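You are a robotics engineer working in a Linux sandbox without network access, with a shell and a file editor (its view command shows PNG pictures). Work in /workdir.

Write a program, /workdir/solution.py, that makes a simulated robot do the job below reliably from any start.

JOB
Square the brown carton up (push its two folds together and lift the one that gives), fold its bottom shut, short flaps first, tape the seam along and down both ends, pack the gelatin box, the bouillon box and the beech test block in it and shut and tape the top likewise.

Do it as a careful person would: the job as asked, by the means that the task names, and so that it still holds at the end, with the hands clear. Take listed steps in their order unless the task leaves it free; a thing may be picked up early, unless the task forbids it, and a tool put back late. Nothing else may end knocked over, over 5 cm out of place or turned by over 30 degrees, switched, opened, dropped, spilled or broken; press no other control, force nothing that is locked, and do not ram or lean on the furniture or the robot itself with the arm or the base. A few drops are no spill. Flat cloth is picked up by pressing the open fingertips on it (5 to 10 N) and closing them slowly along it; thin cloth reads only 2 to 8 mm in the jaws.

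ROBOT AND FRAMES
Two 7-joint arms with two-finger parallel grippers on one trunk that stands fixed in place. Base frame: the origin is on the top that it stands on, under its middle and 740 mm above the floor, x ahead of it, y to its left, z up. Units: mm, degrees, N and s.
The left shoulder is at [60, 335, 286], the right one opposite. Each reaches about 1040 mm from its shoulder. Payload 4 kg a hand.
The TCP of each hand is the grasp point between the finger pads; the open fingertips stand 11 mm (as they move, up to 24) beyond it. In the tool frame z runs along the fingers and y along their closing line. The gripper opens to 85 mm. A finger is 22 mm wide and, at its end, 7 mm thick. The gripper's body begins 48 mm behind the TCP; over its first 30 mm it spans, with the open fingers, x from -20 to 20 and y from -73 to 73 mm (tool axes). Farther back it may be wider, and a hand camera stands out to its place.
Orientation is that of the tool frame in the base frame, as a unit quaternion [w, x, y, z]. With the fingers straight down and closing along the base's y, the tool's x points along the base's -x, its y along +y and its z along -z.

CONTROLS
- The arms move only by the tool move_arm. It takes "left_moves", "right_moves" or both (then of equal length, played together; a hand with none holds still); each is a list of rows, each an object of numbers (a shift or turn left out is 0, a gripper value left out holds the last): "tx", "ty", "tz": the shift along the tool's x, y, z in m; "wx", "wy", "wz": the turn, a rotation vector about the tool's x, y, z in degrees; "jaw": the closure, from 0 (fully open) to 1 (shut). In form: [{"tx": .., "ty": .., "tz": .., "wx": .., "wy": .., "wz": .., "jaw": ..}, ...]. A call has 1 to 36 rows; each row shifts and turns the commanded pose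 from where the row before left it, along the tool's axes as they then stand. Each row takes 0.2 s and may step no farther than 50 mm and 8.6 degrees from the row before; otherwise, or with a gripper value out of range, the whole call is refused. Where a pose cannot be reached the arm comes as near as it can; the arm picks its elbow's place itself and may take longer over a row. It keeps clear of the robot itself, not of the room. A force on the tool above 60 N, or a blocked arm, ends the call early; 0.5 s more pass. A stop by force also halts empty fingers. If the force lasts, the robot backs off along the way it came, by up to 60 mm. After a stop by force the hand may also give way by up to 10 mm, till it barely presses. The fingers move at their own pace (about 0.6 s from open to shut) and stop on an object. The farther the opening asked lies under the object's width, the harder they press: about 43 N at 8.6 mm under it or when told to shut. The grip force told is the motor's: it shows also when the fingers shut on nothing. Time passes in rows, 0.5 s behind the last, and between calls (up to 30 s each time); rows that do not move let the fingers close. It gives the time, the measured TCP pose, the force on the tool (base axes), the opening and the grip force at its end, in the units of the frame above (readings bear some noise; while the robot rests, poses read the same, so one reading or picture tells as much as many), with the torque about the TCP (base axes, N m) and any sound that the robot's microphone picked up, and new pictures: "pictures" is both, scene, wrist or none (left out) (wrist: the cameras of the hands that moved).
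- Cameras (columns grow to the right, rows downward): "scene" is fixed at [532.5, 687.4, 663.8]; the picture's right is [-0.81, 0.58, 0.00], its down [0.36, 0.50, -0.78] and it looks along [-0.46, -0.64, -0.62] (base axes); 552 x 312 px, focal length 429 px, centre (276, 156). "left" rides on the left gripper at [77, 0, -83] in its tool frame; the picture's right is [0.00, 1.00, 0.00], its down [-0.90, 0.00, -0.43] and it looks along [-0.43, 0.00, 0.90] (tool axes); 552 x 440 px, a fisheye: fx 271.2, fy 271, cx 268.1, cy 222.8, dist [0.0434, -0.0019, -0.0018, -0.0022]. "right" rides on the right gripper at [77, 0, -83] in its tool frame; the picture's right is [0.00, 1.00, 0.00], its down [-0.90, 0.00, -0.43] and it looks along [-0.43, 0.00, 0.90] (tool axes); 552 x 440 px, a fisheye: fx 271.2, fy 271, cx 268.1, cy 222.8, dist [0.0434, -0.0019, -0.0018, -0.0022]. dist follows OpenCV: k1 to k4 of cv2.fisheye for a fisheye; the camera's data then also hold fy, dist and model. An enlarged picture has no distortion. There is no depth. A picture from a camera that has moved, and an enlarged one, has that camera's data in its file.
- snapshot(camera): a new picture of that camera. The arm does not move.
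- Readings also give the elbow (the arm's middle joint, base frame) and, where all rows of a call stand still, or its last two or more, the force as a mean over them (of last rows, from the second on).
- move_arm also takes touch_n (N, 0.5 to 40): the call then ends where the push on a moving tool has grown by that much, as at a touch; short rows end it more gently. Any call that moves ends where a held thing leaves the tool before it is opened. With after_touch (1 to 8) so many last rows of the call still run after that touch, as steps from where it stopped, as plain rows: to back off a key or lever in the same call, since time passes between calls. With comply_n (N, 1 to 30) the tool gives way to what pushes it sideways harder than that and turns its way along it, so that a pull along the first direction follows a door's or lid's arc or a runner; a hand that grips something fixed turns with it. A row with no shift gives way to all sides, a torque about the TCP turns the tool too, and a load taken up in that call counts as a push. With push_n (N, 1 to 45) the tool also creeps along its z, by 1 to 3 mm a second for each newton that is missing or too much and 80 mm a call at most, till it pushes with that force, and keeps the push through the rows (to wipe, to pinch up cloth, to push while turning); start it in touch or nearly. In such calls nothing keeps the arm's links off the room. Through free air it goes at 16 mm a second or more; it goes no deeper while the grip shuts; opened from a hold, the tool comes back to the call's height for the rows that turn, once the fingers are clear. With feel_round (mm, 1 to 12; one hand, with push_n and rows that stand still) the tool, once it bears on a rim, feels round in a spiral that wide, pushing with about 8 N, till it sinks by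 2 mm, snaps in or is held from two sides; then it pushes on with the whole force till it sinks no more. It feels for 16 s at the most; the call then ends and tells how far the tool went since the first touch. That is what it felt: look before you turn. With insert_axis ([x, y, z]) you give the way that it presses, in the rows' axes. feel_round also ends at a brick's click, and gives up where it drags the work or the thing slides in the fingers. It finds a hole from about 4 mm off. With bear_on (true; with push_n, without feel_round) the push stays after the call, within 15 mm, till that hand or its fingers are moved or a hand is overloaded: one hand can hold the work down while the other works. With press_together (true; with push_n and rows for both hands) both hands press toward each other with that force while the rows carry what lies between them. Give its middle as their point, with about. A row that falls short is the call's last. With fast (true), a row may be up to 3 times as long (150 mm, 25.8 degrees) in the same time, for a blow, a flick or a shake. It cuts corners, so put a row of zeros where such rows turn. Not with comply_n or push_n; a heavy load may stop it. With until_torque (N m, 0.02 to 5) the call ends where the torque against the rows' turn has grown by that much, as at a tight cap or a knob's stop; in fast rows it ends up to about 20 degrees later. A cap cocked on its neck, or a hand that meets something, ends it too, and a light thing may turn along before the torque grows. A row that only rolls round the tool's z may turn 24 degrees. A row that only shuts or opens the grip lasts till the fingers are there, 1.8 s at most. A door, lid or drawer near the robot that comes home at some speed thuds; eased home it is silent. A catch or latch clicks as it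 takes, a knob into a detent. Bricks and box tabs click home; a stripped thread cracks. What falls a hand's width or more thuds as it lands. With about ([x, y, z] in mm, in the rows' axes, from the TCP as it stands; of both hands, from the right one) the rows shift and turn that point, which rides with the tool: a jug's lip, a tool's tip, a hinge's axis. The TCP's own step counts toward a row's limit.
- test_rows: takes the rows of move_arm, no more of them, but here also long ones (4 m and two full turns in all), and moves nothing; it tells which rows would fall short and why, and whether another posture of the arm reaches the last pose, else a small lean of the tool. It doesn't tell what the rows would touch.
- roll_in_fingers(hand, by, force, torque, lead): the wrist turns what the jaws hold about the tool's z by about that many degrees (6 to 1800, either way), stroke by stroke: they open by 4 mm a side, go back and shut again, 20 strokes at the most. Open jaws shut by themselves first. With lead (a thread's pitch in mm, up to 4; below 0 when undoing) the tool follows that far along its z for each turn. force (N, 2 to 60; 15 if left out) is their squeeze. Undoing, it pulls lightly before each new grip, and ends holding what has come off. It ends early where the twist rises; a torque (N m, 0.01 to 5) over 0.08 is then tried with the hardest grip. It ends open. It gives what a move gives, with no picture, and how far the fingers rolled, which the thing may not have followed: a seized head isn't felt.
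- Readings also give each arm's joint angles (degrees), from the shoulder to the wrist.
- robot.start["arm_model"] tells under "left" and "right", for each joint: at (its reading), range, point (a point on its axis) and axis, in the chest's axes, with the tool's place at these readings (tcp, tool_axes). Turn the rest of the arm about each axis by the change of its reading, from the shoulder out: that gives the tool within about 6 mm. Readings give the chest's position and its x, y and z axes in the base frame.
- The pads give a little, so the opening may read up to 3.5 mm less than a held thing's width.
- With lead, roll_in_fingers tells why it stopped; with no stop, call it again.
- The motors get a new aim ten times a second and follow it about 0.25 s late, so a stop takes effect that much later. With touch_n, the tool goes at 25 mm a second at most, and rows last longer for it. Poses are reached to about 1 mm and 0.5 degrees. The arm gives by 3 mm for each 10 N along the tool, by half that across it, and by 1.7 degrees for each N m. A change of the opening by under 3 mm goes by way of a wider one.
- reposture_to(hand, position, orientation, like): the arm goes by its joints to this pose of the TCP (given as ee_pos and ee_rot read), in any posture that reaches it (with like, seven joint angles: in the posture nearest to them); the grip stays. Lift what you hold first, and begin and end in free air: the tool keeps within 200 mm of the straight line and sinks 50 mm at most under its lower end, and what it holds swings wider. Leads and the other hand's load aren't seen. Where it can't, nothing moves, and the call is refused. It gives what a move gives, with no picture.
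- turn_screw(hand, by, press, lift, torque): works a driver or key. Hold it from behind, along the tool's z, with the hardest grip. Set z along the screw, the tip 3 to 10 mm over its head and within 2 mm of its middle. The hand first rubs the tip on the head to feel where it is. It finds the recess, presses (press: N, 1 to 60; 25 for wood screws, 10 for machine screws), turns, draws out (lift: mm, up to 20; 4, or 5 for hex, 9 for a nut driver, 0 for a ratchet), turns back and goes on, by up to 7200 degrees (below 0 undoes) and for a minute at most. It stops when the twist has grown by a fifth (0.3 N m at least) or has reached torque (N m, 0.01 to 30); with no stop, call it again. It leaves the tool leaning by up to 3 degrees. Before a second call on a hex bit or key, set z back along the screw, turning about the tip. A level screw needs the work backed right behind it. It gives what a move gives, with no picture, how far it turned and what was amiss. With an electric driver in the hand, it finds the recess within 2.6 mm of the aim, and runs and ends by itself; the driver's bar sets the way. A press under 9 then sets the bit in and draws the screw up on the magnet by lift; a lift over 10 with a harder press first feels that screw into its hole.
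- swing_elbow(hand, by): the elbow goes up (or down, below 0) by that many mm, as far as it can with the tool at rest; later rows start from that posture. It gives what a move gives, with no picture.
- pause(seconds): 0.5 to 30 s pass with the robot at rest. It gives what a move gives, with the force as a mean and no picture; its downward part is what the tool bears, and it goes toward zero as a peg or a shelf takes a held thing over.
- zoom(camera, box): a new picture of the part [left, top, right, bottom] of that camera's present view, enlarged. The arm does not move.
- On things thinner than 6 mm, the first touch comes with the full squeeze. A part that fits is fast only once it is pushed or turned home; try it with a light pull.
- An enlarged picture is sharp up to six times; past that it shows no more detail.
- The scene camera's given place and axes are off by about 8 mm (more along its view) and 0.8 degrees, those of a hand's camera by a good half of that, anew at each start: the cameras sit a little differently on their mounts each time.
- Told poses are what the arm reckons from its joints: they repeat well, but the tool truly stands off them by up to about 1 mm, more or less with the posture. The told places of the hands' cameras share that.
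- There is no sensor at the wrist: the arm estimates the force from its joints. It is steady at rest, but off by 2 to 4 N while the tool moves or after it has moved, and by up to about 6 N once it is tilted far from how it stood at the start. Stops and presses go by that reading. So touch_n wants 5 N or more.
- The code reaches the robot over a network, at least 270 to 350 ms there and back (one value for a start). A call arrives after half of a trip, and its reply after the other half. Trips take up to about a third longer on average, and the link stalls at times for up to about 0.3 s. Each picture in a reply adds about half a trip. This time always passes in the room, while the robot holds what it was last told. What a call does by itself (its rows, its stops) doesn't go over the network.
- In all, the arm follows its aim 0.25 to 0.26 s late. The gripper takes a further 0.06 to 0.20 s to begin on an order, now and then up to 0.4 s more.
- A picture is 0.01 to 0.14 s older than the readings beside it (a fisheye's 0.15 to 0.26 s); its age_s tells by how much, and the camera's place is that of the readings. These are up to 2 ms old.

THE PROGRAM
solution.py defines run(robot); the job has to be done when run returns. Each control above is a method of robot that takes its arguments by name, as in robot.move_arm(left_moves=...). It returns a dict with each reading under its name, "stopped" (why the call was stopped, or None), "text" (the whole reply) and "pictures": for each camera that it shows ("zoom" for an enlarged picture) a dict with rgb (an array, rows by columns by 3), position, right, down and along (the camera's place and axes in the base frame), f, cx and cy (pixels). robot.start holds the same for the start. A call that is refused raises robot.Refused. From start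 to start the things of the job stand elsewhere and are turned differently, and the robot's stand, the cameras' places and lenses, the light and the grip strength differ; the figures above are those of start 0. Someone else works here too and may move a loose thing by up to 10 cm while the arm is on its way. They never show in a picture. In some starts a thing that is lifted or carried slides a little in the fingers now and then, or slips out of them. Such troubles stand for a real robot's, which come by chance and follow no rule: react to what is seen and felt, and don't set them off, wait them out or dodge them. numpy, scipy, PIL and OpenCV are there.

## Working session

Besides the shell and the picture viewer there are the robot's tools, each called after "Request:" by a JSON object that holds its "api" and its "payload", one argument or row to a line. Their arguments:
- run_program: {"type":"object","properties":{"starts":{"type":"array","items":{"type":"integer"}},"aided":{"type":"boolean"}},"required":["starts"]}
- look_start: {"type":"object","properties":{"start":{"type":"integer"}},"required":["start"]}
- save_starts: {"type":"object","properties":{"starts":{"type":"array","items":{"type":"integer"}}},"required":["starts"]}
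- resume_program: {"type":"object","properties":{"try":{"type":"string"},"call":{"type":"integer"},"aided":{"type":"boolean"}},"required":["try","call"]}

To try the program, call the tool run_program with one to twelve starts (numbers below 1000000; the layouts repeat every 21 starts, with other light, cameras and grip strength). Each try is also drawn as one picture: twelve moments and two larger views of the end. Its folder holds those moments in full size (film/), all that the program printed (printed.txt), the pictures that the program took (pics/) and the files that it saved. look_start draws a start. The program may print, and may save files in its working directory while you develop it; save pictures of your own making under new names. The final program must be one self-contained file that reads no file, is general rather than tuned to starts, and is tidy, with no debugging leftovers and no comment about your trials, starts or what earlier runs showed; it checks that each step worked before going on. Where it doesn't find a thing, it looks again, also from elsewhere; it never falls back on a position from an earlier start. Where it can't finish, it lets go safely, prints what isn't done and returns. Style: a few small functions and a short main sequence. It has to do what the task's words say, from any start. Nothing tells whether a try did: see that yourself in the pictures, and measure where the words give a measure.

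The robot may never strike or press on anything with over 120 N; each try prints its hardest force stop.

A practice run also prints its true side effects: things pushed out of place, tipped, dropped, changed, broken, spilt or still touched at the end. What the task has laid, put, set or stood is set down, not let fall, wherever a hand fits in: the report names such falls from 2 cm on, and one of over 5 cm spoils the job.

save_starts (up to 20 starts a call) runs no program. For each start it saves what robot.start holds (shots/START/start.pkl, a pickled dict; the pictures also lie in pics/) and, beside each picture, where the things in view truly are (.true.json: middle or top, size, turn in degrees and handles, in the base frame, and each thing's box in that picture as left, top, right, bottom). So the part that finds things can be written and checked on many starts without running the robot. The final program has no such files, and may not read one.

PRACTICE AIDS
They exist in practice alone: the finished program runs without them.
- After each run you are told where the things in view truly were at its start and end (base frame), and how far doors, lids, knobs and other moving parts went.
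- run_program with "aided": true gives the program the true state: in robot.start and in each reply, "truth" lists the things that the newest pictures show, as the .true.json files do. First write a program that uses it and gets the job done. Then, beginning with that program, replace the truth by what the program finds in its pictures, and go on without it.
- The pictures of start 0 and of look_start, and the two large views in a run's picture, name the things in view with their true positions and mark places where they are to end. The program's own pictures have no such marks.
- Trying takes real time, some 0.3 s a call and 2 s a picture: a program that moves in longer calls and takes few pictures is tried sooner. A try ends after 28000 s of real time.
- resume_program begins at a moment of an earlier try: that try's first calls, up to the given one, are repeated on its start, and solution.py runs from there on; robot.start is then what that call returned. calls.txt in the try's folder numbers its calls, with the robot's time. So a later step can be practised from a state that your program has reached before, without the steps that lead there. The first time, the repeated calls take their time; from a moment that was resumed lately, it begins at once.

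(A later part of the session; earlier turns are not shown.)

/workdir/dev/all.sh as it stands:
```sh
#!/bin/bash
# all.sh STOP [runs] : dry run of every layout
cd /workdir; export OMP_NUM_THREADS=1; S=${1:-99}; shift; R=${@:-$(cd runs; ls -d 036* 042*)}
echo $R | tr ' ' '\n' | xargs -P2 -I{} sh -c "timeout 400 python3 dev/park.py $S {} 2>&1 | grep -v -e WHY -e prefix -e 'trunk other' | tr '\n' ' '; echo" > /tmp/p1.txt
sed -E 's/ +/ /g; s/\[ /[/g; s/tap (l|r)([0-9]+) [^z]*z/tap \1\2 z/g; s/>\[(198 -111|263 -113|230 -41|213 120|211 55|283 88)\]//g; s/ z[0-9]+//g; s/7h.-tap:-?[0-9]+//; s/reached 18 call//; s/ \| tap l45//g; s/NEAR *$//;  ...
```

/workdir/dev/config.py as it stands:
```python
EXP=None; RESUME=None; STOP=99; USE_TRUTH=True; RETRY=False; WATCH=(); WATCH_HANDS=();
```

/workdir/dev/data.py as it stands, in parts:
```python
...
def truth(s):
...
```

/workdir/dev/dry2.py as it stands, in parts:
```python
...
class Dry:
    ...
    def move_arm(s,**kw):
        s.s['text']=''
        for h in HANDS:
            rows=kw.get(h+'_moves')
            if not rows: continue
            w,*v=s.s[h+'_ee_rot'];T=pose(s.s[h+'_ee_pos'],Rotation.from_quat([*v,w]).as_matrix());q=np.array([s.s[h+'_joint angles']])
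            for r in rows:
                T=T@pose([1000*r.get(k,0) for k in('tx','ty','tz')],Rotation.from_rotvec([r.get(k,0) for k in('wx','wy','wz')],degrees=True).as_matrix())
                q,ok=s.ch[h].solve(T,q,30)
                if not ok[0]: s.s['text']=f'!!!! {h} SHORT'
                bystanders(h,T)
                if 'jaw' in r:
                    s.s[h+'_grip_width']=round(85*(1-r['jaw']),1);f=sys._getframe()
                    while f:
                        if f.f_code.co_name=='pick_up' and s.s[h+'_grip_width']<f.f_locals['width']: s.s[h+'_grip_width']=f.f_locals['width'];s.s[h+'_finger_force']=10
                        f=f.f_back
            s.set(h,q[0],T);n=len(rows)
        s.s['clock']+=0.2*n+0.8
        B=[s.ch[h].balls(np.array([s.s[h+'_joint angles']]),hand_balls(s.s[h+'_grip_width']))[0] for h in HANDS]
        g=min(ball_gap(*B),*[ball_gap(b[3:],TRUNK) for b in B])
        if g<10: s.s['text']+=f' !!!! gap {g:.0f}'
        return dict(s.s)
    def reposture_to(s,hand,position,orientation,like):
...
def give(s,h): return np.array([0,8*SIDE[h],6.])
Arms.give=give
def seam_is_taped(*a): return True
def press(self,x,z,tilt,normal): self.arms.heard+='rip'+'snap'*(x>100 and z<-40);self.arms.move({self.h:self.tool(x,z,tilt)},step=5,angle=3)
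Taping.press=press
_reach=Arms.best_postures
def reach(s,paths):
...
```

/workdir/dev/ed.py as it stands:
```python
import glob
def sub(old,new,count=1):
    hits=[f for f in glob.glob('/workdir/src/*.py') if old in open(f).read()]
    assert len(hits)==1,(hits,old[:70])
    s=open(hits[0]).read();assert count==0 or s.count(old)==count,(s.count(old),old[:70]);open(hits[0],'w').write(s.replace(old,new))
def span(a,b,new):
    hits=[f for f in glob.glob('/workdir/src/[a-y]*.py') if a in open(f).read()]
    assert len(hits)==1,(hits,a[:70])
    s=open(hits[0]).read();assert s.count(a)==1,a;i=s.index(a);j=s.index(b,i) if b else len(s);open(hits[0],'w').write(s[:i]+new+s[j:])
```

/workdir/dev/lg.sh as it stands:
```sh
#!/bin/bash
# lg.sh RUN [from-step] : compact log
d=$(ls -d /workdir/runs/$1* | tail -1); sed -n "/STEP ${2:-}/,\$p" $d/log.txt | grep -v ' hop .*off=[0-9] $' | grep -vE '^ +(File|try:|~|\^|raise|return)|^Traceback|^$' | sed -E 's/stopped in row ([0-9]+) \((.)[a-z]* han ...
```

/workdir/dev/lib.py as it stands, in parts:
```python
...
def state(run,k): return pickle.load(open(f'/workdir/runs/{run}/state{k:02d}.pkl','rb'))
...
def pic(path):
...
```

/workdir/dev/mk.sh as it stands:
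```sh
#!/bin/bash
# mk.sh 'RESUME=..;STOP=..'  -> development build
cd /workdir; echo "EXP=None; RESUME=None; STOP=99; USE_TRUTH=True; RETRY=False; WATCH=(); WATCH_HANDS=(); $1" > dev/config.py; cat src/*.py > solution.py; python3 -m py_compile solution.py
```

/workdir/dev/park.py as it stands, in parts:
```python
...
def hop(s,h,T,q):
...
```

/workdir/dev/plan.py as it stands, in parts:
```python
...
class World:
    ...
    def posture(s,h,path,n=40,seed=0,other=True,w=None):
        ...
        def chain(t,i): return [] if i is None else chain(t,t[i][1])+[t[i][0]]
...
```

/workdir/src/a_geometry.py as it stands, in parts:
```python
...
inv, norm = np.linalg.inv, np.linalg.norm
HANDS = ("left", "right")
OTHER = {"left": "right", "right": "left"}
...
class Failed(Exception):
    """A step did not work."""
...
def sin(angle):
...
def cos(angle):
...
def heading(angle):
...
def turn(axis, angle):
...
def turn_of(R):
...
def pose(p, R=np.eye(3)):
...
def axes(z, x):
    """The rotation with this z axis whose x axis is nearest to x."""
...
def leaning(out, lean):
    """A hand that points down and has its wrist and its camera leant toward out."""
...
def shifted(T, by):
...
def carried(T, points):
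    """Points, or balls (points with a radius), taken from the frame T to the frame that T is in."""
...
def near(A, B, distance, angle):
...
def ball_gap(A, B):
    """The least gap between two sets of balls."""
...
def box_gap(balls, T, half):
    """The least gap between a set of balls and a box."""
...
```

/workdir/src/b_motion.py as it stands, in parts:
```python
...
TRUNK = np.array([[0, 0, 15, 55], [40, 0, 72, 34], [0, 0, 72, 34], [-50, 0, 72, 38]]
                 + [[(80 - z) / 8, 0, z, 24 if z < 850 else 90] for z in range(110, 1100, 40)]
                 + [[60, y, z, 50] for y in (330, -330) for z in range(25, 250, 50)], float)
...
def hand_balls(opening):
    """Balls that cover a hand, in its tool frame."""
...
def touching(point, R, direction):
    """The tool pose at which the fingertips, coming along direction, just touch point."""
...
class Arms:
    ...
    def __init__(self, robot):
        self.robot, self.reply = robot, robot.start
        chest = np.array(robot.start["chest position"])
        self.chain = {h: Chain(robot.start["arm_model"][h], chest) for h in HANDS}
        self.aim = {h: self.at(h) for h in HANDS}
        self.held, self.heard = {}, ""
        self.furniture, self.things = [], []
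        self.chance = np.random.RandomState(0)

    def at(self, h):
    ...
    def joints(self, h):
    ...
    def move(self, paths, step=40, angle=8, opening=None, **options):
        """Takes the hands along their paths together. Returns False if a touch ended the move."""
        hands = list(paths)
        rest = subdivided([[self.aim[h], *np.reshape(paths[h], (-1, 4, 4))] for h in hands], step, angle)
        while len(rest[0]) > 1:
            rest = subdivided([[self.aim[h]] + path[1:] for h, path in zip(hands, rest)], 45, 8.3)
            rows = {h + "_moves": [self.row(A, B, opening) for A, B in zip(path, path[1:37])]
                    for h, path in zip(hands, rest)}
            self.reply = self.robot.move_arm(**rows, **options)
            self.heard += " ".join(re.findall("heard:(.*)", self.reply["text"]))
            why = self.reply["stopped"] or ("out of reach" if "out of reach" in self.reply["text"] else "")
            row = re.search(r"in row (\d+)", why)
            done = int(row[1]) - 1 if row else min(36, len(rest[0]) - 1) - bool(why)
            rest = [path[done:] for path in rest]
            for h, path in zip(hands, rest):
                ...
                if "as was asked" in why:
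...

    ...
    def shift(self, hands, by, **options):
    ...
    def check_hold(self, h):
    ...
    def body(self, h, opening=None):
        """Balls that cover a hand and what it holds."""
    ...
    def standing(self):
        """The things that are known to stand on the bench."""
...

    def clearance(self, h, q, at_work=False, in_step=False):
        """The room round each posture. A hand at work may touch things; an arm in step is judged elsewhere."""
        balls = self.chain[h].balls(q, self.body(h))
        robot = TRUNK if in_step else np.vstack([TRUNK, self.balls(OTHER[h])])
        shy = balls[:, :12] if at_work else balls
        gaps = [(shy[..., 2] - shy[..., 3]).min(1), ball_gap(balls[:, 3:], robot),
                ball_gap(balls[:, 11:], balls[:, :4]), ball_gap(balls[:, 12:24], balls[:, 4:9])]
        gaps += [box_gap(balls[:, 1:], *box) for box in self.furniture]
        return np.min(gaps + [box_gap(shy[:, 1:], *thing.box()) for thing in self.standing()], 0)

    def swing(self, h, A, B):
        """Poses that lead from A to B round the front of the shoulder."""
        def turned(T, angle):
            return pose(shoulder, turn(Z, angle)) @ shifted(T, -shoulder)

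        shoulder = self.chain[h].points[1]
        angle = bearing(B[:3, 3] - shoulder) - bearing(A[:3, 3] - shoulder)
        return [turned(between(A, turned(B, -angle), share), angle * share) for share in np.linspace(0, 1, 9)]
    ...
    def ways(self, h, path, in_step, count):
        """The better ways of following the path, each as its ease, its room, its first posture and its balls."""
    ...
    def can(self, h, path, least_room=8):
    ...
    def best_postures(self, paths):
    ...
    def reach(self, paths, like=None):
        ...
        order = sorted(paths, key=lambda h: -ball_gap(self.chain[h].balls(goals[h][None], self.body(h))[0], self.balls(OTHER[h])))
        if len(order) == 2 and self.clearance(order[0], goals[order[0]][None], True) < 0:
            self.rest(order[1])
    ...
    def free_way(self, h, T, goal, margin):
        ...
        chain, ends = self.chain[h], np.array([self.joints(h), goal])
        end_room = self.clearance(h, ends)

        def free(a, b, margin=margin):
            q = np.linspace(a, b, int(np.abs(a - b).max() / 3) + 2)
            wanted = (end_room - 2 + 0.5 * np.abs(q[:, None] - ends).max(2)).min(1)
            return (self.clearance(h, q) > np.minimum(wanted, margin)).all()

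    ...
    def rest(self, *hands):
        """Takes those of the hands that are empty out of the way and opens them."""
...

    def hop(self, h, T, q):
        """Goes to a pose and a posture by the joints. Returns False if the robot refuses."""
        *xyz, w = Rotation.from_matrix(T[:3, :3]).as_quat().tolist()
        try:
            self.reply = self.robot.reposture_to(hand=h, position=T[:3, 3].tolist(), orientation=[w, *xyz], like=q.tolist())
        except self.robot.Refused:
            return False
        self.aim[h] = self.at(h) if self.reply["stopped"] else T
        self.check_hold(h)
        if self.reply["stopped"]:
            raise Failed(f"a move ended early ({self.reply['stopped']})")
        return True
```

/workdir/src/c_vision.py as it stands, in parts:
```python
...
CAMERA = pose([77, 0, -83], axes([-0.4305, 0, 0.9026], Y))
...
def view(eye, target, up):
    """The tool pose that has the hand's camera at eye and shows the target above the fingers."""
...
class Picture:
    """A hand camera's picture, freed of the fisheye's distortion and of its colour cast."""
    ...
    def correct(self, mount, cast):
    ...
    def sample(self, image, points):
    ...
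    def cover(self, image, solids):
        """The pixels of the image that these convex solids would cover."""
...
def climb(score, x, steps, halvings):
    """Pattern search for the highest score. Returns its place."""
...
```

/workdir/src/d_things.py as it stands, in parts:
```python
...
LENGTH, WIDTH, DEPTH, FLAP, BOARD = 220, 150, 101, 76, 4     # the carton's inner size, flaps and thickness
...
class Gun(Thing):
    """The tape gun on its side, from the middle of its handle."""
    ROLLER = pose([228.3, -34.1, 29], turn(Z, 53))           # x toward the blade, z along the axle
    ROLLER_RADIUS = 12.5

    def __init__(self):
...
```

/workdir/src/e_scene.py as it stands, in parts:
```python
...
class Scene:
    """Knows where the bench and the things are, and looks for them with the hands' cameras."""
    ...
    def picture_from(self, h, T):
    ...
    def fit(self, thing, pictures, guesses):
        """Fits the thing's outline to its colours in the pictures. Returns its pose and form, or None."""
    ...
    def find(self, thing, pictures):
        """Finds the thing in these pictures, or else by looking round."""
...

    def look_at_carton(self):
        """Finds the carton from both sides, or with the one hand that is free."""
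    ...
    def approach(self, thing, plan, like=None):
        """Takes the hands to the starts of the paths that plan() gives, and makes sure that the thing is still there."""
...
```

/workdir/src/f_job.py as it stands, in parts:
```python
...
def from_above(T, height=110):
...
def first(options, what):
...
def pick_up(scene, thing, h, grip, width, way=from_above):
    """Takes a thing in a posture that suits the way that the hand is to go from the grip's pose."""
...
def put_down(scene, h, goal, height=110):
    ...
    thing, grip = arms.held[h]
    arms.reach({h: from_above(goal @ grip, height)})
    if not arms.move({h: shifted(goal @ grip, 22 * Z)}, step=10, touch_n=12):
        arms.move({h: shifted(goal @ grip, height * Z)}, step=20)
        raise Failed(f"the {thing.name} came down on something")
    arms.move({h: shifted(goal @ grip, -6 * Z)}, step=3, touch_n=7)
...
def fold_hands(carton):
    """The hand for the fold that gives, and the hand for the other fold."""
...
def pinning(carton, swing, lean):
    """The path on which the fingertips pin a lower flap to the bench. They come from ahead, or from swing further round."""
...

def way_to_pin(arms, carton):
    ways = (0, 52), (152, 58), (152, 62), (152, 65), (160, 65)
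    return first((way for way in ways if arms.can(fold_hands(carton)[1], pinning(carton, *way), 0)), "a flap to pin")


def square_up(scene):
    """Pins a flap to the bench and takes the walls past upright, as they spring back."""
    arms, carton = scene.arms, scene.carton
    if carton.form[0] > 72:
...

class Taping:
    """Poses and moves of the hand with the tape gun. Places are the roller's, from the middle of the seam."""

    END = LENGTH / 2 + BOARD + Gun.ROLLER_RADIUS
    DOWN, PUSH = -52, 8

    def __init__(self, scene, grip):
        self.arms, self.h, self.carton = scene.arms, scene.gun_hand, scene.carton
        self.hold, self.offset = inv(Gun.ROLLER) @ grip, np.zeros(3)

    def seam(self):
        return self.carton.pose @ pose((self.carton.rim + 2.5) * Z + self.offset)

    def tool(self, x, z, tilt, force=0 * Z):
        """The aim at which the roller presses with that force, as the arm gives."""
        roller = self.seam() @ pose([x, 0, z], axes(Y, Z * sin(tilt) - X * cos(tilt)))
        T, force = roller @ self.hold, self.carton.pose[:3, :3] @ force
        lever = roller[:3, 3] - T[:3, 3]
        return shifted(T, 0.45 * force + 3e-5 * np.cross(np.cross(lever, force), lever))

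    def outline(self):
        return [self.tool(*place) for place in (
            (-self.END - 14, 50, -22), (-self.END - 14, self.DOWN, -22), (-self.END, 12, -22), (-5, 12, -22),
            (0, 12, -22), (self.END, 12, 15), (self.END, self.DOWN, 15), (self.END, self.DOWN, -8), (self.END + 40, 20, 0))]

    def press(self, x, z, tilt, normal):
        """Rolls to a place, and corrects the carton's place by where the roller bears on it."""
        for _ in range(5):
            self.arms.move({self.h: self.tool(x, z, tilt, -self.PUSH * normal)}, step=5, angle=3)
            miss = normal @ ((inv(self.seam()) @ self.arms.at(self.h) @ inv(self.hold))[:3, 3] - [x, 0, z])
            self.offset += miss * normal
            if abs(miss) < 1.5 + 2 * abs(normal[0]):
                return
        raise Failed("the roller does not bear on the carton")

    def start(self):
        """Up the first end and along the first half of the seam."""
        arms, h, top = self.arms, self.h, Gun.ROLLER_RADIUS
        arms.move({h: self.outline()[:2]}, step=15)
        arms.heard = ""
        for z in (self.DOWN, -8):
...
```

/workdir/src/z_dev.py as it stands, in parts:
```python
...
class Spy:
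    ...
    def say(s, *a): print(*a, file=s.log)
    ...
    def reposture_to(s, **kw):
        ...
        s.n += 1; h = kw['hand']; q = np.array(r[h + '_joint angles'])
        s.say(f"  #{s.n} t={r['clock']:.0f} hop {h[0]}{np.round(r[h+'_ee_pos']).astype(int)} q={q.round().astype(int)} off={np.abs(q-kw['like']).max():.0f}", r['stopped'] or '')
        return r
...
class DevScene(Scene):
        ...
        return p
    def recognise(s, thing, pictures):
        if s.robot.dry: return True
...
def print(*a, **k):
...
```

```bash
cd /workdir; cat > /tmp/e.py <<'E'
exec(open('/workdir/dev/ed.py').read())
span('def way_to_pin','def square_up','''def way_to_pin(arms, carton):
    def fits(way):
        return any(room > 0 for _, room, _, _ in arms.ways(fold_hands(carton)[1], pinning(carton, *way), True, 100))

    return first(filter(fits, [(0, 52), (152, 58), (152, 62), (152, 65), (160, 65)]), "a flap to pin")


''')
span('    def clearance(','    def swing(','''    def clearance(self, h, q, at_work=False, in_step=False):
        """The room round each posture.

        A hand at work may touch things, and an arm that moves in step with this one is judged elsewhere.
        In transit the room counts for less beside the other arm, and between the links and the furniture.
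        """
        balls = self.chain[h].balls(q, self.body(h))
        shy, worth = (balls[:, :12], 1) if at_work else (balls, 0.4)
        gaps = [(shy[..., 2] - shy[..., 3]).min(1), ball_gap(balls[:, 3:], TRUNK),
                ball_gap(balls[:, 11:], balls[:, :4]), ball_gap(balls[:, 12:24], balls[:, 4:9])]
        if not in_step:
            gaps.append(worth * ball_gap(balls[:, 3:], self.balls(OTHER[h])))
        for box in self.furniture:
            gaps += [box_gap(balls[:, 1:], *box), worth * box_gap(balls[:, 4:12], *box)]
        return np.min(gaps + [box_gap(shy[:, 1:], *thing.box()) for thing in self.standing()], 0)

''')
span('    def hop(self',None,'''    def hop(self, h, T, q):
        """Goes to a pose and a posture by the joints, and back if it meets something. Returns False if the robot refuses."""
        before = self.aim[h], self.joints(h)
        try:
            why = self.reposture(h, T, q)
        except self.robot.Refused:
            return False
        if why:
            self.reposture(h, *before)
            raise Failed(f"a move ended early ({why})")
        return True

    def reposture(self, h, T, q):
        *xyz, w = Rotation.from_matrix(T[:3, :3]).as_quat().tolist()
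        self.reply = self.robot.reposture_to(hand=h, position=T[:3, 3].tolist(), orientation=[w, *xyz], like=q.tolist())
        self.aim[h] = self.at(h) if self.reply["stopped"] else T
        self.check_hold(h)
        return self.reply["stopped"]


''')
sub('''    ROLLER_RADIUS = 12.5
''','''    CORE = pose([126, 26, 53])                               # the upper face of the roll's red core
    ROLLER_RADIUS, CORE_RADIUS = 12.5, 37
''')
sub('''    def look_at_carton(self):''','''    def grip_on_gun(self):
        """Finds by the core of its roll how the gun sits in the hand, as it may slide and tip between the fingers."""
        h, arms = self.gun_hand, self.arms
        picture, core = self.picture(h), arms.at(h) @ inv(arms.held[h][1]) @ Gun.CORE
        votes, rim = picture.votes(["red"]), Gun.CORE_RADIUS * heading(np.arange(0, 360, 15)[None, :, None])
        sight = axes((inv(core) @ picture.pose)[:3, 3], Y)

        def slip(x):
            return pose(sight @ x[:3], turn(Y, x[3]))

        def covered(x):
            return picture.cover(votes, carried(core @ slip(x), rim))

        x = climb(lambda x: covered(x).sum(), np.zeros(4), [4, 4, 8, 2], 4)
        if covered(x).mean() > 0.7:
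            found = shifted(slip(x), -slip(x)[1, 3] * Y)
            arms.held[h] = self.gun, Gun.CORE @ inv(core @ found) @ arms.at(h)
        return arms.held[h][1]

    def look_at_carton(self):''')
sub('''    arms.reach({h: from_above(goal @ grip, height)})
    if not arms.move''','''    arms.reach({h: from_above(goal @ grip, height)})
    if thing is scene.gun:
        grip = scene.grip_on_gun()
    if not arms.move''')
span('class Taping:',None,'''class Taping:
    """Poses and moves of the hand with the tape gun. Places are the roller's, from the middle of the seam."""

    END = LENGTH / 2 + BOARD + Gun.ROLLER_RADIUS
    DOWN, PUSH = -47, 8

    def __init__(self, scene, grip):
        self.arms, self.h, self.carton = scene.arms, scene.gun_hand, scene.carton
        self.grip, self.offset = grip, np.zeros(3)

    def seam(self):
        return self.carton.pose @ pose((self.carton.rim + 2.5) * Z + self.offset)

    def tool(self, x, z, tilt, force=0 * Z):
        """The aim at which the roller presses with that force, as the arm gives."""
        roller = self.seam() @ pose([x, 0, z], axes(Y, Z * sin(tilt) - X * cos(tilt)))
        T, force = roller @ inv(Gun.ROLLER) @ self.grip, self.carton.pose[:3, :3] @ force
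        lever = roller[:3, 3] - T[:3, 3]
        return shifted(T, 0.45 * force + 3e-5 * np.cross(np.cross(lever, force), lever))

    def outline(self):
        return [self.tool(*place) for place in (
            (-self.END - 14, 50, -22), (-self.END - 14, self.DOWN, -22), (-self.END, 12, -22), (-5, 12, -22),
            (0, 12, -22), (self.END, 12, 15), (self.END, self.DOWN, 15), (self.END, self.DOWN, -8), (self.END + 40, 20, 0))]

    def press(self, x, z, tilt, normal):
        """Rolls to a place, and corrects the carton's place by where the roller bears on it."""
        for _ in range(5):
            self.arms.move({self.h: self.tool(x, z, tilt, -self.PUSH * normal)}, step=5, angle=3)
            roller = inv(self.seam()) @ self.arms.at(self.h) @ inv(self.grip) @ Gun.ROLLER
            miss = normal @ (roller[:3, 3] - [x, 0, z])
            self.offset += miss * normal
            if abs(miss) < 1.5 + 2 * abs(normal[0]):
                return
        raise Failed("the roller does not bear on the carton")

    def start(self):
        """Up the first end and along the first half of the seam."""
        arms, h, top = self.arms, self.h, Gun.ROLLER_RADIUS
        arms.move({h: self.outline()[:2]}, step=15)
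        for z in (self.DOWN, -8):
            self.press(-self.END, z, -22, -X)
        arms.move({h: [self.tool(-113, 6, -22), self.tool(-110, top - 1, -22)]}, step=3)
        for x in (-100, -55, -5):
            self.press(x, top, -22, Z)

    def finish(self):
        """Along the second half of the seam and down the other end, where tipping the gun back cuts the tape."""
        arms, h, top = self.arms, self.h, Gun.ROLLER_RADIUS
        for x, tilt in ((30, -18), (70, -2), (105, 15)):
            self.press(x, top, tilt, Z)
        corner = [self.tool(self.END - top + 15 * sin(a), 14 * cos(a), 15) for a in (0, 30, 60, 90)]
        arms.move({h: corner + [self.tool(self.END + 2, -8, 15)]}, step=4)
        for z in (-10, self.DOWN):
            self.press(self.END, z, 15, X)
        for tilt in range(8, -17, -6):
            blade = max(0, 13.8 * cos(tilt) - 24 * sin(tilt) - top)
            arms.move({h: self.tool(self.END + blade, self.DOWN, tilt, -self.PUSH * X)}, angle=3)
            if "snap" in arms.reply["text"]:
                break
        arms.shift([h], 45 * self.carton.pose[:3, 0], step=8)
        arms.shift([h], 100 * Z)


def holding(carton, x, y, height, aside=1):
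    """A hand whose fingertips press on the long flaps: square across the seam, or leant aside for the tape gun."""
    R = leaning(heading(-43 * aside), 24 + 15 * aside)
    return carton.pose @ touching(np.array([x, y, carton.rim + 2.5 + height]), R, -Z)


def hold_shut(scene, holder, postures):
    """Presses the long flaps down, and sees where that has left the carton."""
    arms, carton = scene.arms, scene.carton
    holds = [(62, 0, 100, 0), (62, 0, 46, 0), (62, 0, 44), (62, 0, -16)]
    arms.move(scene.approach(carton, lambda: {holder: [holding(carton, *hold) for hold in holds]}, postures), step=6, angle=5)
    shut = copy(carton)
    shut.form = np.array([carton.form[0], 90, 90])
    found = scene.fit(shut, [scene.picture(holder)], [carton.pose])
    if not (2 < arms.give(holder)[2] < 13 and found and near(found[0], carton.pose, 22, 9)):
        raise Failed("the long flaps do not lie shut under the fingers")
    carton.pose = found[0]


def look_at_end(scene, end):
    """A picture of the seam and of one end of the carton."""
    arms, carton = scene.arms, scene.carton

    def views():
        for h, across, height in itertools.product(HANDS[::1 if edge[1] > -end * 120 else -1], (0, -70, 70), (270, 330)):
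            eye = carried(carton.pose, np.array([[end * 240, across, carton.rim + height]]))[0]
            for up in (end * X, -Y, Y):
                yield h, view(eye, edge, carton.pose[:3, :3] @ up)

    edge = carried(carton.pose, np.array([[end * LENGTH / 2, 0, carton.rim]]))[0]
    arms.rest(*HANDS)
    return scene.picture_from(*first(((h, T) for h, T in views() if arms.can(h, [T], 35)), "a view of the carton's end"))


def is_taped(carton, picture, end):
    """Whether one half of the seam and the wall below it look unlike the bare card beside them."""
    looks = np.dstack([picture.tint, 0.5 * np.log(picture.grey + 4.0)])
    on_top = [(end * x, carton.rim + 3) for x in range(0, 101, 5)]
    on_wall = [(end * (LENGTH / 2 + BOARD), carton.rim - down) for down in range(14, 31, 2)]
    for places in (on_top, on_wall):
        lines = carried(carton.pose, np.array([[[x, y, z] for x, z in places] for y in (-12, 12, -40, 40)]))
        seen = picture.sample(looks, lines)
        if np.mean(norm(seen[:2] - seen[2:], axis=2).max(0) > 0.13) < 0.85:
            return False
    return True


def tape_seam(scene):
    """One hand holds the long flaps shut while the other draws the tape over them and down both ends."""
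    arms, carton, gun = scene.arms, scene.carton, scene.gun
    h, holder = scene.gun_hand, OTHER[scene.gun_hand]
    arms.rest(*HANDS)
    grips = [pose([x, 0, 31], leaning(X, -lean)) for lean, x in ((45, 28), (45, 8), (52, -10), (58, -24), (68, -24), (25, 28))]
    grip = first((grip for grip in grips if arms.can(h, from_above(gun.pose @ grip))
                  and arms.can(h, Taping(scene, grip).outline())), "the tape gun")
    pick_up(scene, gun, h, grip, 22)
    taping, ahead, beside = Taping(scene, grip), (62, 0, -16), (15, -55, -5)
    postures = arms.best_postures({h: taping.outline(), holder: [holding(carton, *hold) for hold in 4 * [ahead] + 5 * [beside]]})
    hold_shut(scene, holder, postures)
    arms.reach({h: taping.outline()}, postures)
    taping.grip = scene.grip_on_gun()
    taping.start()
    arms.shift([holder], 40 * Z, step=6)
    arms.move({holder: [holding(carton, 50, -58, 35), holding(carton, 15, -55, 12)]}, step=15, opening=17)
    arms.move({holder: holding(carton, *beside)}, step=4)
    taping.grip = scene.grip_on_gun()
    taping.finish()
    arms.move({holder: holding(carton, 15, -60, 60)}, step=10)
    arms.rest(holder)
    put_down(scene, h, gun.pose)
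    carton.form[2] = 90
    pictures = {end: look_at_end(scene, end) for end in (-1, 1)}
    scene.find(carton, list(pictures.values()))
    if not all(is_taped(carton, picture, end) for end, picture in pictures.items()):
        raise Failed("the tape does not lie along the seam and down both ends")


''')
sub('''        self.held, self.heard = {}, ""
        self.furniture, self.things = [], []''','''        self.held, self.furniture, self.things = {}, [], []''')
sub('''            self.heard += " ".join(re.findall("heard:(.*)", self.reply["text"]))
''','')
sub('''    def recognise(s, thing, pictures):''','''    def grip_on_gun(s):
        before = s.arms.held[s.gun_hand][1]
        if s.robot.dry: return before
        g = Scene.grip_on_gun(s); D = before @ inv(g); t = s.robot.truth.get('red tape gun', {})
        s.robot.say('GRIP roller moved', (D @ Gun.ROLLER - Gun.ROLLER)[:3, 3], 'tip', turn_of(D[:3, :3])[1].round(1),
                    'true centre', carried(g @ inv(s.arms.at(s.gun_hand)), np.array([t['centre']], float))[0] if t.get('n') == s.robot.n else '')
        return g
    def recognise(s, thing, pictures):''')
sub("""off={np.abs(q-kw['like']).max():.0f}", r['stopped'] or '')""","""off={np.abs(q-kw['like']).max():.0f}", r['stopped'] or '', *[np.round(kw['like'])] * bool(np.abs(q-kw['like']).max() > 10))""")
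E
python3 /tmp/e.py; sed -i "s/^def seam_is_taped/def is_taped/; s/^def press(self,x,z,tilt,normal): self.arms.heard+='rip'+'snap'\*(x>100 and z<-40);/def press(self,x,z,tilt,normal): /; s/^Taping.press=press/Taping.press=press\nScene.fit=lambda s,t,p,g:(g[0],t.form)/" dev/dry2.py
sed -i "s/        if g<10: s.s\['text'\]+=f' !!!! gap {g:.0f}'/&\n        if sys._getframe(3).f_code.co_name=='finish' and sys._getframe(3).f_locals.get('tilt')==2: s.s['text']+=' snap'/" dev/dry2.py
cat > /tmp/t.py <<'E'
exec(open('/workdir/dev/lib.py').read())
import types,time
cal=state('050_start0',10)['scene']['calibration']['left']
for n in (308,327):
  s=pic(f'/workdir/runs/051_start0/pics/{n}_left.png'); T=pose(s['position'],axes(s['along'],s['right']))@inv(CAMERA)
  p=Picture(s,carried(T,hand_balls(22))).correct(*cal); grip=pose([28,0,31],leaning(X,-45)); rs=np.random.RandomState(0)
  for k in range(5):
    g=grip@pose(rs.randn(3)*[10,0,10]*(k>0),turn(Y,rs.randn()*6*(k>0)))
    sc=types.SimpleNamespace(gun_hand='l',gun=0,picture=lambda h:p,arms=types.SimpleNamespace(at=lambda h:T,held={'l':(0,g)}));t0=time.time()
    D=grip@inv(Scene.grip_on_gun(sc)); print((grip@inv(g)@Gun.ROLLER-Gun.ROLLER)[:3,3],(D@Gun.ROLLER-Gun.ROLLER)[:3,3],turn_of(D[:3,:3]),round(time.time()-t0,2))
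E
python3 /tmp/t.py; dev/mk.sh ''; dev/all.sh 99 053_start0 053_start3 053_start2 053_start12
```

```text
[0. 0. 0.] [-1.9 -0.  -0.2] [0.  0.2 0. ] 0.07
[-19.8   0.   -3.6] [-1.8  0.  -0.4] [0.  0.3 0. ] 0.07
[ -2.6  -0.  -28.6] [-1.6 -0.   0.2] [ 0.  -0.1 -0. ] 0.07
[-8.8  0.  -8.9] [-1.6 -0.  -0.1] [-0.  0. -0.] 0.07
[-12.6   0.    8.4] [-2.1  0.  -0.2] [ 0.   0.3 -0. ] 0.07
[0. 0. 0.] [-2.4  0.  -0.3] [ 0.   0.5 -0. ] 0.08
[-19.8   0.   -3.6] [-2.2  0.   0. ] [0.  0.2 0. ] 0.08
[ -2.6  -0.  -28.6] [-2.  -0.   0.3] [ 0. -0. -0.] 0.08
[-8.8  0.  -8.9] [-2.  -0.   0.1] [0.  0.1 0. ] 0.07
[-12.6   0.    8.4] [-2.5  0.  -0.2] [0.  0.5 0. ] 0.08bash: dev/all.sh: Permission denied
```

```bash
cd /workdir; chmod +x dev/*.sh; dev/all.sh 99 053_start0 053_start3 053_start2 053_start12; for r in 053_start0 053_start3; do python3 dev/dry2.py $r 10 11; tail -22 /tmp/log.txt | grep -A30 'w=30' | cut -c1-90 | tail -n +3; done
```

```text
_start0 | gel l0 [58 -194]>[16 -160] | bou l0 [162 -244]>[-96 -96] | bee r35 [262 -198]>[-80 -208] | | gel l0 [16 -160] | bou l0 [-96 -96] | bee l0 [-80 -208]  382  1023 real 35 
_start3 | gel l0 [280 -80]>[-16 -128] | bou l20 [111 -178]>[-176 608] | bee l0 [322 46]>[416 -16] | FAILED 7 stand it bottom up Failed('the right arm finds no free way') reached 7 call 114  326 real 38 NEAR 2hl-tap:6 6hr-bee:5 
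start12 | gel l20 [84 -158]>[0 -208] | bou r0 [300 -28]>[416 0] | bee r0 [194 -124]>[-144 128] | FAILED 7 stand it bottom up Failed('the right arm finds no free way') reached 7 call 118  321 real 18 NEAR 6hr-bou:8 
_start2 | gel l20 [316 240]>[432 272] | bou l20 [61 140]>[416 416] | bee r20 [118 231]>[0 224] | pin (152, 62) | tap r68 | gel l0 [432 272] | bou l0 [416 416] | bee r0 [0 224] | tap r58  372  1014 real 42 
/workdir/runs/053_start0 reached 11 call 251 clock 750 real 2
  #247 t=733 hop l[350 420 380] q=[ 79 -21  70  96  20  91 -54] off=0 
  #248 t=734 l[350. 420. 380.] F[ 0 -2  1] w=85.0/10 r[ 350. -420.  380.] F[ 1  2 -1] w=85
  #249 t=741 hop r[ 91 -87 379] q=[ 15 -21 -53 101  -7  87 113] off=0 
  #250 t=747 hop r[ 350 -420  380] q=[-95  17 -98  93  17  90 -49] off=0 
  #251 t=750 hop l[389 -91 379] q=[ 51  39  10  38 -14 110 -46] off=0 
/workdir/runs/053_start3 reached 11 call 234 clock 741 real 4
  #227 t=716 hop l[104 665 177] q=[-97  27 -34 106  25  69 -92] off=0 
  #228 t=719 hop l[350 420 380] q=[-95  17 -98  93  17  90 -49] off=0 
  #229 t=720 l[350. 420. 380.] F[1 0 0] w=85.0/10 r[ 350. -420.  380.] F[-2  0 -2] w=85.0/
  #230 t=726 hop r[ 156 -112  339] q=[ 19  -5 -35 105  -8  87  84] off=0 
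  #231 t=728 hop r[ 88 -91 379] q=[ 54 -12 -32 102   4  87  96] off=0 
  #232 t=732 hop r[ 303 -193  336] q=[61  4 41 99 -7 89 49] off=0 
  #233 t=736 hop r[ 350 -420  380] q=[ 68  20 114  96 -18  92   2] off=0 
  #234 t=741 hop l[387 -85 379] q=[ 34  41 -39  40  16 109 -63] off=0 
```

```bash
cd /workdir; cat > /tmp/e.py <<'E'
exec(open('/workdir/dev/ed.py').read())
span('    def clearance(','    def swing(','''    def clearance(self, h, q, at_work=False, in_step=False):
        """For each posture, the room to what stands still, from the links to the furniture, and to the other arm.

        A hand at work may touch things, and an arm that moves in step with this one is judged elsewhere.
        """
        balls = self.chain[h].balls(q, self.body(h))
        shy = balls[:, :12] if at_work else balls
        still = [(shy[..., 2] - shy[..., 3]).min(1), ball_gap(balls[:, 3:], TRUNK),
                 ball_gap(balls[:, 11:], balls[:, :4]), ball_gap(balls[:, 12:24], balls[:, 4:9]),
                 *(box_gap(balls[:, 1:], *box) for box in self.furniture),
                 *(box_gap(shy[:, 1:], *thing.box()) for thing in self.standing())]
        kinds = [np.min(still, 0), np.min([box_gap(balls[:, 5:12], *box) for box in self.furniture], 0)]
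        return np.column_stack(kinds if in_step else kinds + [ball_gap(balls[:, 3:], self.balls(OTHER[h]))])

''')
sub("self.clearance(order[0], goals[order[0]][None], True) < 0","self.clearance(order[0], goals[order[0]][None], True).min() < 0")
sub('''            wanted = (end_room - 2 + 0.5 * np.abs(q[:, None] - ends).max(2)).min(1)
            return (self.clearance(h, q) > np.minimum(wanted, margin)).all()''','''            wanted = (end_room + 0.5 * np.abs(q[:, None] - ends).max(2, keepdims=True)).min(1)
            return (self.clearance(h, q) > np.minimum(wanted, [margin, 55, 55])).all()''')
sub('''        end_room = self.clearance(h, ends)
''','''        end_room = np.minimum(self.clearance(h, ends) - 2, 25)
''')
E
python3 /tmp/e.py; dev/mk.sh ''; dev/all.sh 99 053_start0 053_start3 053_start2 053_start12
```

```text
_start0 | gel l0 [58 -194]>[16 -160] | bou l0 [162 -244]>[-96 -96] | bee r35 [262 -198]>[-80 -208] | | gel l0 [16 -160] | bou l0 [-96 -96] | bee l0 [-80 -208]  370  1005 real 32 
_start3 | gel l0 [280 -80]>[-16 -128] | bou l20 [111 -178]>[-176 608] | bee l0 [322 46]>[416 -16] | | gel l0 [-16 -128] | bou l0 [-176 608] | bee r0 [416 -16]  369  1027 real 68 NEAR 2hl-tap:6 6hr-bee:5 11cl-bee:13 11cr-bee:-1 14hl-tap:0 
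_start2 | gel l20 [316 240]>[432 272] | bou l20 [61 140]>[416 416] | bee r20 [118 231]>[0 224] | pin (152, 62) | tap r68 | gel l0 [432 272] | bou l0 [416 416] | bee r0 [0 224] | tap r58  379  1023 real 42 
start12 | gel l20 [84 -158]>[0 -208] | bou r0 [300 -28]>[416 0] | bee r0 [194 -124]>[-144 128] | | gel l10 [0 -208] | bou r0 [416 0] | bee r0 [-144 128]  379  1034 real 51 NEAR 6hr-bou:8 11cl-bou:11 11cr-bou:2 
```

```bash
cd /workdir; dev/mk.sh 'USE_TRUTH=False;RETRY=2'
```

```text
(no output)
```

Request:
{"api": "run_program", "payload": {
  "starts": [2,14,12,1],
  "aided": true
}}

```text
start 2: the program ran to its end; ended at 185 s after 66 calls; force stops 0; side effects: none; picture: runs/056_start2/film.png
truly, at the start (base frame, mm): brown carton middle [164.0, -35.0, 2.0], turned -85.0 degrees; gelatin box middle [317.0, 240.0, 15.0], turned 72.0 degrees; brown carton inside top [120.0, -39.0, 79.0], turned -85.0 degrees; bouillon box middle [62.0, 139.0, 16.0], turned 95.0 degrees; beech test block middle [119.0, 230.0, 18.0], turned 38.0 degrees; carton leaflet middle [514.0, -6.0, 133.0], turned -89.0 degrees; brown carton front top flap middle [253.0, -27.0, 2.0], turned to 0.0 degrees (shut 90.0, open 0.0); brown carton left top flap middle [246.0, 8.0, 8.0], turned to 0.0 degrees (shut 90.0, open 0.0); brown carton back top flap middle [266.0, -176.0, 11.0], turned to 0.0 degrees (shut 90.0, open 0.0); brown carton left wall middle [161.0, 0.0, 8.0], turned to 2.0 degrees (shut 90.0, open 0.0); brown carton back wall middle [177.0, -184.0, 11.0], turned to 178.0 degrees (shut 90.0, open 0.0); brown carton left bottom flap middle [76.0, -8.0, 8.0], turned to 0.0 degrees (shut 90.0, open 0.0)
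truly, at the end (base frame, mm): brown carton middle [164.0, -35.0, 2.0], turned -85.0 degrees; gelatin box middle [431.0, 272.0, 15.0], turned -45.0 degrees; brown carton inside top [120.0, -39.0, 79.0], turned -85.0 degrees; bouillon box middle [31.0, 153.0, 16.0], turned -166.0 degrees; beech test block middle [119.0, 230.0, 18.0], turned 38.0 degrees; brown carton left bottom flap middle [76.0, -8.0, 8.0], turned to 0.0 degrees (shut 90.0, open 0.0); brown carton left wall middle [161.0, 0.0, 8.0], turned to 2.0 degrees (shut 90.0, open 0.0); brown carton front bottom flap middle [76.0, -43.0, 2.0], turned to 0.0 degrees (shut 90.0, open 0.0); brown carton left top flap middle [246.0, 8.0, 8.0], turned to 0.0 degrees (shut 90.0, open 0.0); brown carton front top flap middle [253.0, -27.0, 2.0], turned to 0.0 degrees (shut 90.0, open 0.0); brown carton back bottom flap middle [89.0, -192.0, 11.0], turned to 0.0 degrees (shut 90.0, open 0.0); brown carton back wall middle [177.0, -184.0, 11.0], turned to 178.0 degrees (shut 90.0, open 0.0); brown carton back top flap middle [266.0, -176.0, 11.0], turned to 0.0 degrees (shut 90.0, open 0.0)
truly, parts that move: brown carton front top flap turns from 90 (shut) to 0 (open) degrees: 0 at the start, 0 to 0 on the way, 0 at the end; brown carton left top flap turns from 90 (shut) to 0 (open) degrees: 0 at the start, 0 to 0 on the way, 0 at the end; brown carton back top flap turns from 90 (shut) to 0 (open) degrees: 0 at the start, 0 to 0 on the way, 0 at the end; brown carton left wall turns from 90 (shut) to 0 (open) degrees: 2 at the start, 2 to 2 on the way, 2 at the end; brown carton back wall turns from 90 (shut) to 0 (open) degrees: 178 at the start, 178 to 178 on the way, 178 at the end; brown carton left bottom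 flap turns from 90 (shut) to 0 (open) degrees: 0 at the start, 0 to 0 on the way, 0 at the end; brown carton back bottom flap turns from 90 (shut) to 0 (open) degrees: 0 at the start, 0 to 0 on the way, 0 at the end; brown carton front bottom flap turns from 90 (shut) to 0 (open) degrees: 0 at the start, 0 to 0 on the way, 0 at the end
Trying again: the right arm finds no way.
FAILED 2 move the bouillon box out of the way Failed('the bouillon box left the fingers')
reached 2 call 57 clock 185 real 314

start 14: the program ran to its end; ended at 797 s after 271 calls; force stops 0; side effects: loan carton back bottom is still touched; loan carton front bottom is still touched; picture: runs/056_start14/film.png
truly, at the start (base frame, mm): gelatin box middle [201.0, 306.0, 15.0], turned 56.0 degrees; brown carton inside top [150.0, -30.0, 79.0], turned -97.0 degrees; bouillon box middle [180.0, 178.0, 16.0], turned 1.0 degrees; beech test block middle [13.0, 237.0, 18.0], turned -160.0 degrees; carton leaflet middle [484.0, 3.0, 133.0], turned -98.0 degrees; brown carton left top flap middle [283.0, -11.0, 8.0], turned to 0.0 degrees (shut 90.0, open 0.0); brown carton front top flap middle [283.0, -47.0, 2.0], turned to 0.0 degrees (shut 90.0, open 0.0); brown carton left wall middle [199.0, -1.0, 8.0], turned to 2.0 degrees (shut 90.0, open 0.0); brown carton back top flap middle [264.0, -196.0, 11.0], turned to 0.0 degrees (shut 90.0, open 0.0); brown carton left bottom flap middle [115.0, 10.0, 8.0], turned to 0.0 degrees (shut 90.0, open 0.0); brown carton front bottom flap middle [106.0, -24.0, 2.0], turned to 0.0 degrees (shut 90.0, open 0.0); brown carton back wall middle [176.0, -184.0, 11.0], turned to 178.0 degrees (shut 90.0, open 0.0); blue drive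 gear middle [198.0, 765.0, 12.0], turned -70.0 degrees; brown carton back bottom flap middle [87.0, -173.0, 11.0], turned to 0.0 degrees (shut 90.0, open 0.0)
truly, at the end (base frame, mm): brown carton middle [163.0, 75.0, 126.0], turned -86.0 degrees; gelatin box middle [432.0, 303.0, 15.0], turned 45.0 degrees; brown carton inside top [239.0, 80.0, 171.0], turned -86.0 degrees; bouillon box middle [-32.0, -112.0, 16.0], turned -135.0 degrees; beech test block middle [13.0, 237.0, 18.0], turned -160.0 degrees; brown carton right bottom flap middle [245.0, 5.0, 174.0], turned to 89.5 degrees (shut 90.0, open 0.0); brown carton front bottom flap middle [201.0, 77.0, 180.0], turned to 85.2 degrees (shut 90.0, open 0.0); brown carton right wall middle [247.0, -33.0, 126.0], turned to 89.2 degrees (shut 90.0, open 0.0); brown carton back bottom flap middle [278.0, 81.0, 179.0], turned to 87.2 degrees (shut 90.0, open 0.0); brown carton back wall middle [316.0, 83.0, 126.0], turned to 90.8 degrees (shut 90.0, open 0.0); brown carton right top flap middle [247.0, -33.0, 42.0], turned to -0.0 degrees (shut 90.0, open 0.0); brown carton front top flap middle [164.0, 75.0, 38.0], turned to 1.5 degrees (shut 90.0, open 0.0); brown carton left top flap middle [232.0, 190.0, 42.0], turned to 1.1 degrees (shut 90.0, open 0.0); carton leaflet middle [499.0, 2.0, 133.0], turned -100.0 degrees; red tape gun middle [460.0, 232.0, 112.0], turned 44.0 degrees
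truly, parts that move: brown carton left top flap turns from 90 (shut) to 0 (open) degrees: 0 at the start, 0 to 2.7 on the way, 1.1 at the end; brown carton front top flap turns from 90 (shut) to 0 (open) degrees: 0 at the start, 0 to 2.5 on the way, 1.5 at the end; brown carton left wall turns from 90 (shut) to 0 (open) degrees: 2 at the start, 2 to 135 on the way, 89.2 at the end; brown carton back top flap turns from 90 (shut) to 0 (open) degrees: 0 at the start, 0 to 1.4 on the way, 1.1 at the end; brown carton left bottom flap turns from 90 (shut) to 0 (open) degrees: 0 at the start, 0 to 164.3 on the way, 89.5 at the end; brown carton front bottom flap turns from 90 (shut) to 0 (open) degrees: 0 at the start, -0.2 to 90.3 on the way, 85.2 at the end; brown carton back wall turns from 90 (shut) to 0 (open) degrees: 178 at the start, 45 to 178 on the way, 90.8 at the end; brown carton back bottom flap turns from 90 (shut) to 0 (open) degrees: 0 at the start, 0 to 90.3 on the way, 87.2 at the end
Trying again: the right arm finds no way.
FAILED 10 tape the bottom Failed('the tape gun left the fingers')
reached 10 call 255 clock 796 real 1427

start 12: the program ran to its end; ended at 841 s after 287 calls; force stops 0; side effects: loan tape gun is still touched; picture: runs/056_start12/film.png
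truly, at the start (base frame, mm): brown carton middle [99.0, 123.0, 2.0], turned 123.0 degrees; gelatin box middle [85.0, -157.0, 15.0], turned 148.0 degrees; brown carton inside top [137.0, 147.0, 79.0], turned 123.0 degrees; bouillon box middle [300.0, -28.0, 16.0], turned 61.0 degrees; beech test block middle [194.0, -123.0, 18.0], turned 129.0 degrees; brown carton left bottom flap middle [190.0, 140.0, 8.0], turned to 0.0 degrees (shut 90.0, open 0.0); brown carton front bottom flap middle [174.0, 172.0, 2.0], turned to 0.0 degrees (shut 90.0, open 0.0); brown carton left wall middle [119.0, 94.0, 8.0], turned to 2.0 degrees (shut 90.0, open 0.0); brown carton back bottom flap middle [92.0, 297.0, 11.0], turned to 0.0 degrees (shut 90.0, open 0.0)
truly, at the end (base frame, mm): brown carton middle [261.0, -173.0, 127.0], turned 4.0 degrees; gelatin box middle [15.0, -175.0, 15.0], turned -90.0 degrees; brown carton inside top [256.0, -97.0, 171.0], turned 4.0 degrees; bouillon box middle [416.0, -1.0, 16.0], turned -90.0 degrees; beech test block middle [-143.0, 128.0, 18.0], turned 134.0 degrees; brown carton front bottom flap middle [259.0, -143.0, 200.0], turned to 53.3 degrees (shut 90.0, open 0.0); brown carton back bottom flap middle [259.0, -50.0, 200.0], turned to 53.1 degrees (shut 90.0, open 0.0); brown carton right bottom flap middle [333.0, -90.0, 173.0], turned to 89.9 degrees (shut 90.0, open 0.0); brown carton left bottom flap middle [186.0, -103.0, 173.0], turned to 89.9 degrees (shut 90.0, open 0.0); brown carton back wall middle [257.0, -20.0, 127.0], turned to 92.6 degrees (shut 90.0, open 0.0); brown carton right wall middle [371.0, -89.0, 127.0], turned to 87.4 degrees (shut 90.0, open 0.0); brown carton front top flap middle [261.0, -174.0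, 38.0], turned to -1.0 degrees (shut 90.0, open 0.0); brown carton back top flap middle [257.0, -21.0, 38.0], turned to 1.9 degrees (shut 90.0, open 0.0)
truly, parts that move: brown carton left bottom flap turns from 90 (shut) to 0 (open) degrees: 0 at the start, 0 to 164 on the way, 89.9 at the end; brown carton front bottom flap turns from 90 (shut) to 0 (open) degrees: 0 at the start, -0.1 to 90.3 on the way, 53.3 at the end; brown carton left wall turns from 90 (shut) to 0 (open) degrees: 2 at the start, 2 to 135 on the way, 87.4 at the end; brown carton back bottom flap turns from 90 (shut) to 0 (open) degrees: 0 at the start, 0 to 90.3 on the way, 53.1 at the end; brown carton left top flap turns from 90 (shut) to 0 (open) degrees: 0 at the start, 0 to 4.2 on the way, 1.5 at the end; brown carton back wall turns from 90 (shut) to 0 (open) degrees: 178 at the start, 45 to 178 on the way, 92.6 at the end; brown carton front top flap turns from 90 (shut) to 0 (open) degrees: 0 at the start, -1.5 to 6.3 on the way, -1 at the end; brown carton back top flap turns from 90 (shut) to 0 (open) degrees: 0 at the start, -3.8 to 7 on the way, 1.9 at the end
Trying again: the tape gun left the fingers.
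FAILED 10 tape the bottom Failed('the carton does not turn with the hand')
reached 10 call 287 clock 840 real 1400

start 1: the program ran to its end; ended at 383 s after 120 calls; force stops 2, the hardest at 90 N; side effects: loan block is still touched; picture: runs/056_start1/film.png
truly, at the start (base frame, mm): brown carton middle [142.0, 80.0, 2.0], turned 90.0 degrees; gelatin box middle [6.0, -207.0, 15.0], turned 13.0 degrees; brown carton inside top [187.0, 80.0, 79.0], turned 90.0 degrees; bouillon box middle [242.0, -248.0, 16.0], turned -101.0 degrees; beech test block middle [165.0, -89.0, 18.0], turned -133.0 degrees; brown carton back bottom flap middle [231.0, 230.0, 11.0], turned to 0.0 degrees (shut 90.0, open 0.0); brown carton front bottom flap middle [231.0, 80.0, 2.0], turned to 0.0 degrees (shut 90.0, open 0.0); brown carton left bottom flap middle [227.0, 45.0, 8.0], turned to 0.0 degrees (shut 90.0, open 0.0); brown carton back wall middle [142.0, 230.0, 11.0], turned to 178.0 degrees (shut 90.0, open 0.0); brown carton left wall middle [142.0, 45.0, 8.0], turned to 2.0 degrees (shut 90.0, open 0.0); brown carton back top flap middle [53.0, 230.0, 11.0], turned to 0.0 degrees (shut 90.0, open 0.0)
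truly, at the end (base frame, mm): brown carton middle [215.0, -72.0, 2.0], turned 91.0 degrees; gelatin box middle [6.0, -207.0, 15.0], turned 13.0 degrees; bouillon box middle [-64.0, -97.0, 16.0], turned 90.0 degrees; beech test block middle [191.0, -203.0, 17.0], turned -179.0 degrees; brown carton right wall middle [212.0, 113.0, 4.0], turned to 2.0 degrees (shut 90.0, open 0.0); brown carton left wall middle [216.0, -107.0, 8.0], turned to 2.0 degrees (shut 90.0, open 0.0); brown carton right bottom flap middle [297.0, 114.0, 4.0], turned to -0.0 degrees (shut 90.0, open 0.0); brown carton left bottom flap middle [301.0, -106.0, 8.0], turned to 0.0 degrees (shut 90.0, open 0.0); brown carton back wall middle [212.0, 77.0, 11.0], turned to 178.0 degrees (shut 90.0, open 0.0); brown carton right top flap middle [127.0, 111.0, 4.0], turned to 0.0 degrees (shut 90.0, open 0.0); brown carton left top flap middle [131.0, -109.0, 8.0], turned to 0.0 degrees (shut 90.0, open 0.0); brown carton back bottom flap middle [301.0, 79.0, 11.0], turned to 0.0 degrees (shut 90.0, open 0.0); brown carton front bottom flap middle [304.0, -71.0, 2.0], turned to 0.1 degrees (shut 90.0, open 0.0); brown carton back top flap middle [124.0, 76.0, 11.0], turned to 0.0 degrees (shut 90.0, open 0.0); brown carton front top flap middle [126.0, -74.0, 2.0], turned to 0.2 degrees (shut 90.0, open 0.0); red tape gun middle [98.0, 501.0, 29.0], turned -170.0 degrees
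truly, parts that move: brown carton back bottom flap turns from 90 (shut) to 0 (open) degrees: 0 at the start, 0 to 0 on the way, 0 at the end; brown carton front bottom flap turns from 90 (shut) to 0 (open) degrees: 0 at the start, 0 to 0.1 on the way, 0.1 at the end; brown carton left bottom flap turns from 90 (shut) to 0 (open) degrees: 0 at the start, 0 to 0 on the way, 0 at the end; brown carton back wall turns from 90 (shut) to 0 (open) degrees: 178 at the start, 178 to 178 on the way, 178 at the end; brown carton left wall turns from 90 (shut) to 0 (open) degrees: 2 at the start, 2 to 2 on the way, 2 at the end; brown carton back top flap turns from 90 (shut) to 0 (open) degrees: 0 at the start, 0 to 0 on the way, 0 at the end; brown carton front top flap turns from 90 (shut) to 0 (open) degrees: 0 at the start, 0 to 0.2 on the way, 0.2 at the end; brown carton left top flap turns from 90 (shut) to 0 (open) degrees: 0 at the start, 0 to 0 on the way, 0 at the end
Trying again: a move ended early (stopped in row 6 (right hand): the force on the tool passed its limit at 67 N (the readings are from after the stop); the commanded pose is now the measured one).
FAILED 5 push the carton open Failed('a move ended early (stopped in row 6 (right hand): the force on the tool passed its limit at 90 N (the readings are from after the stop); the commanded pose is now the measured one)')
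reached 5 call 120 clock 383 real 592
```

```bash
cd /workdir; dev/lg.sh 056_start1/ 3 | sed 's/hardest press.*//' | cut -c1-150 | head -48
```

```text
sed: can't read /workdir/runs/056_start1/state05.pkl/log.txt: Not a directory
```

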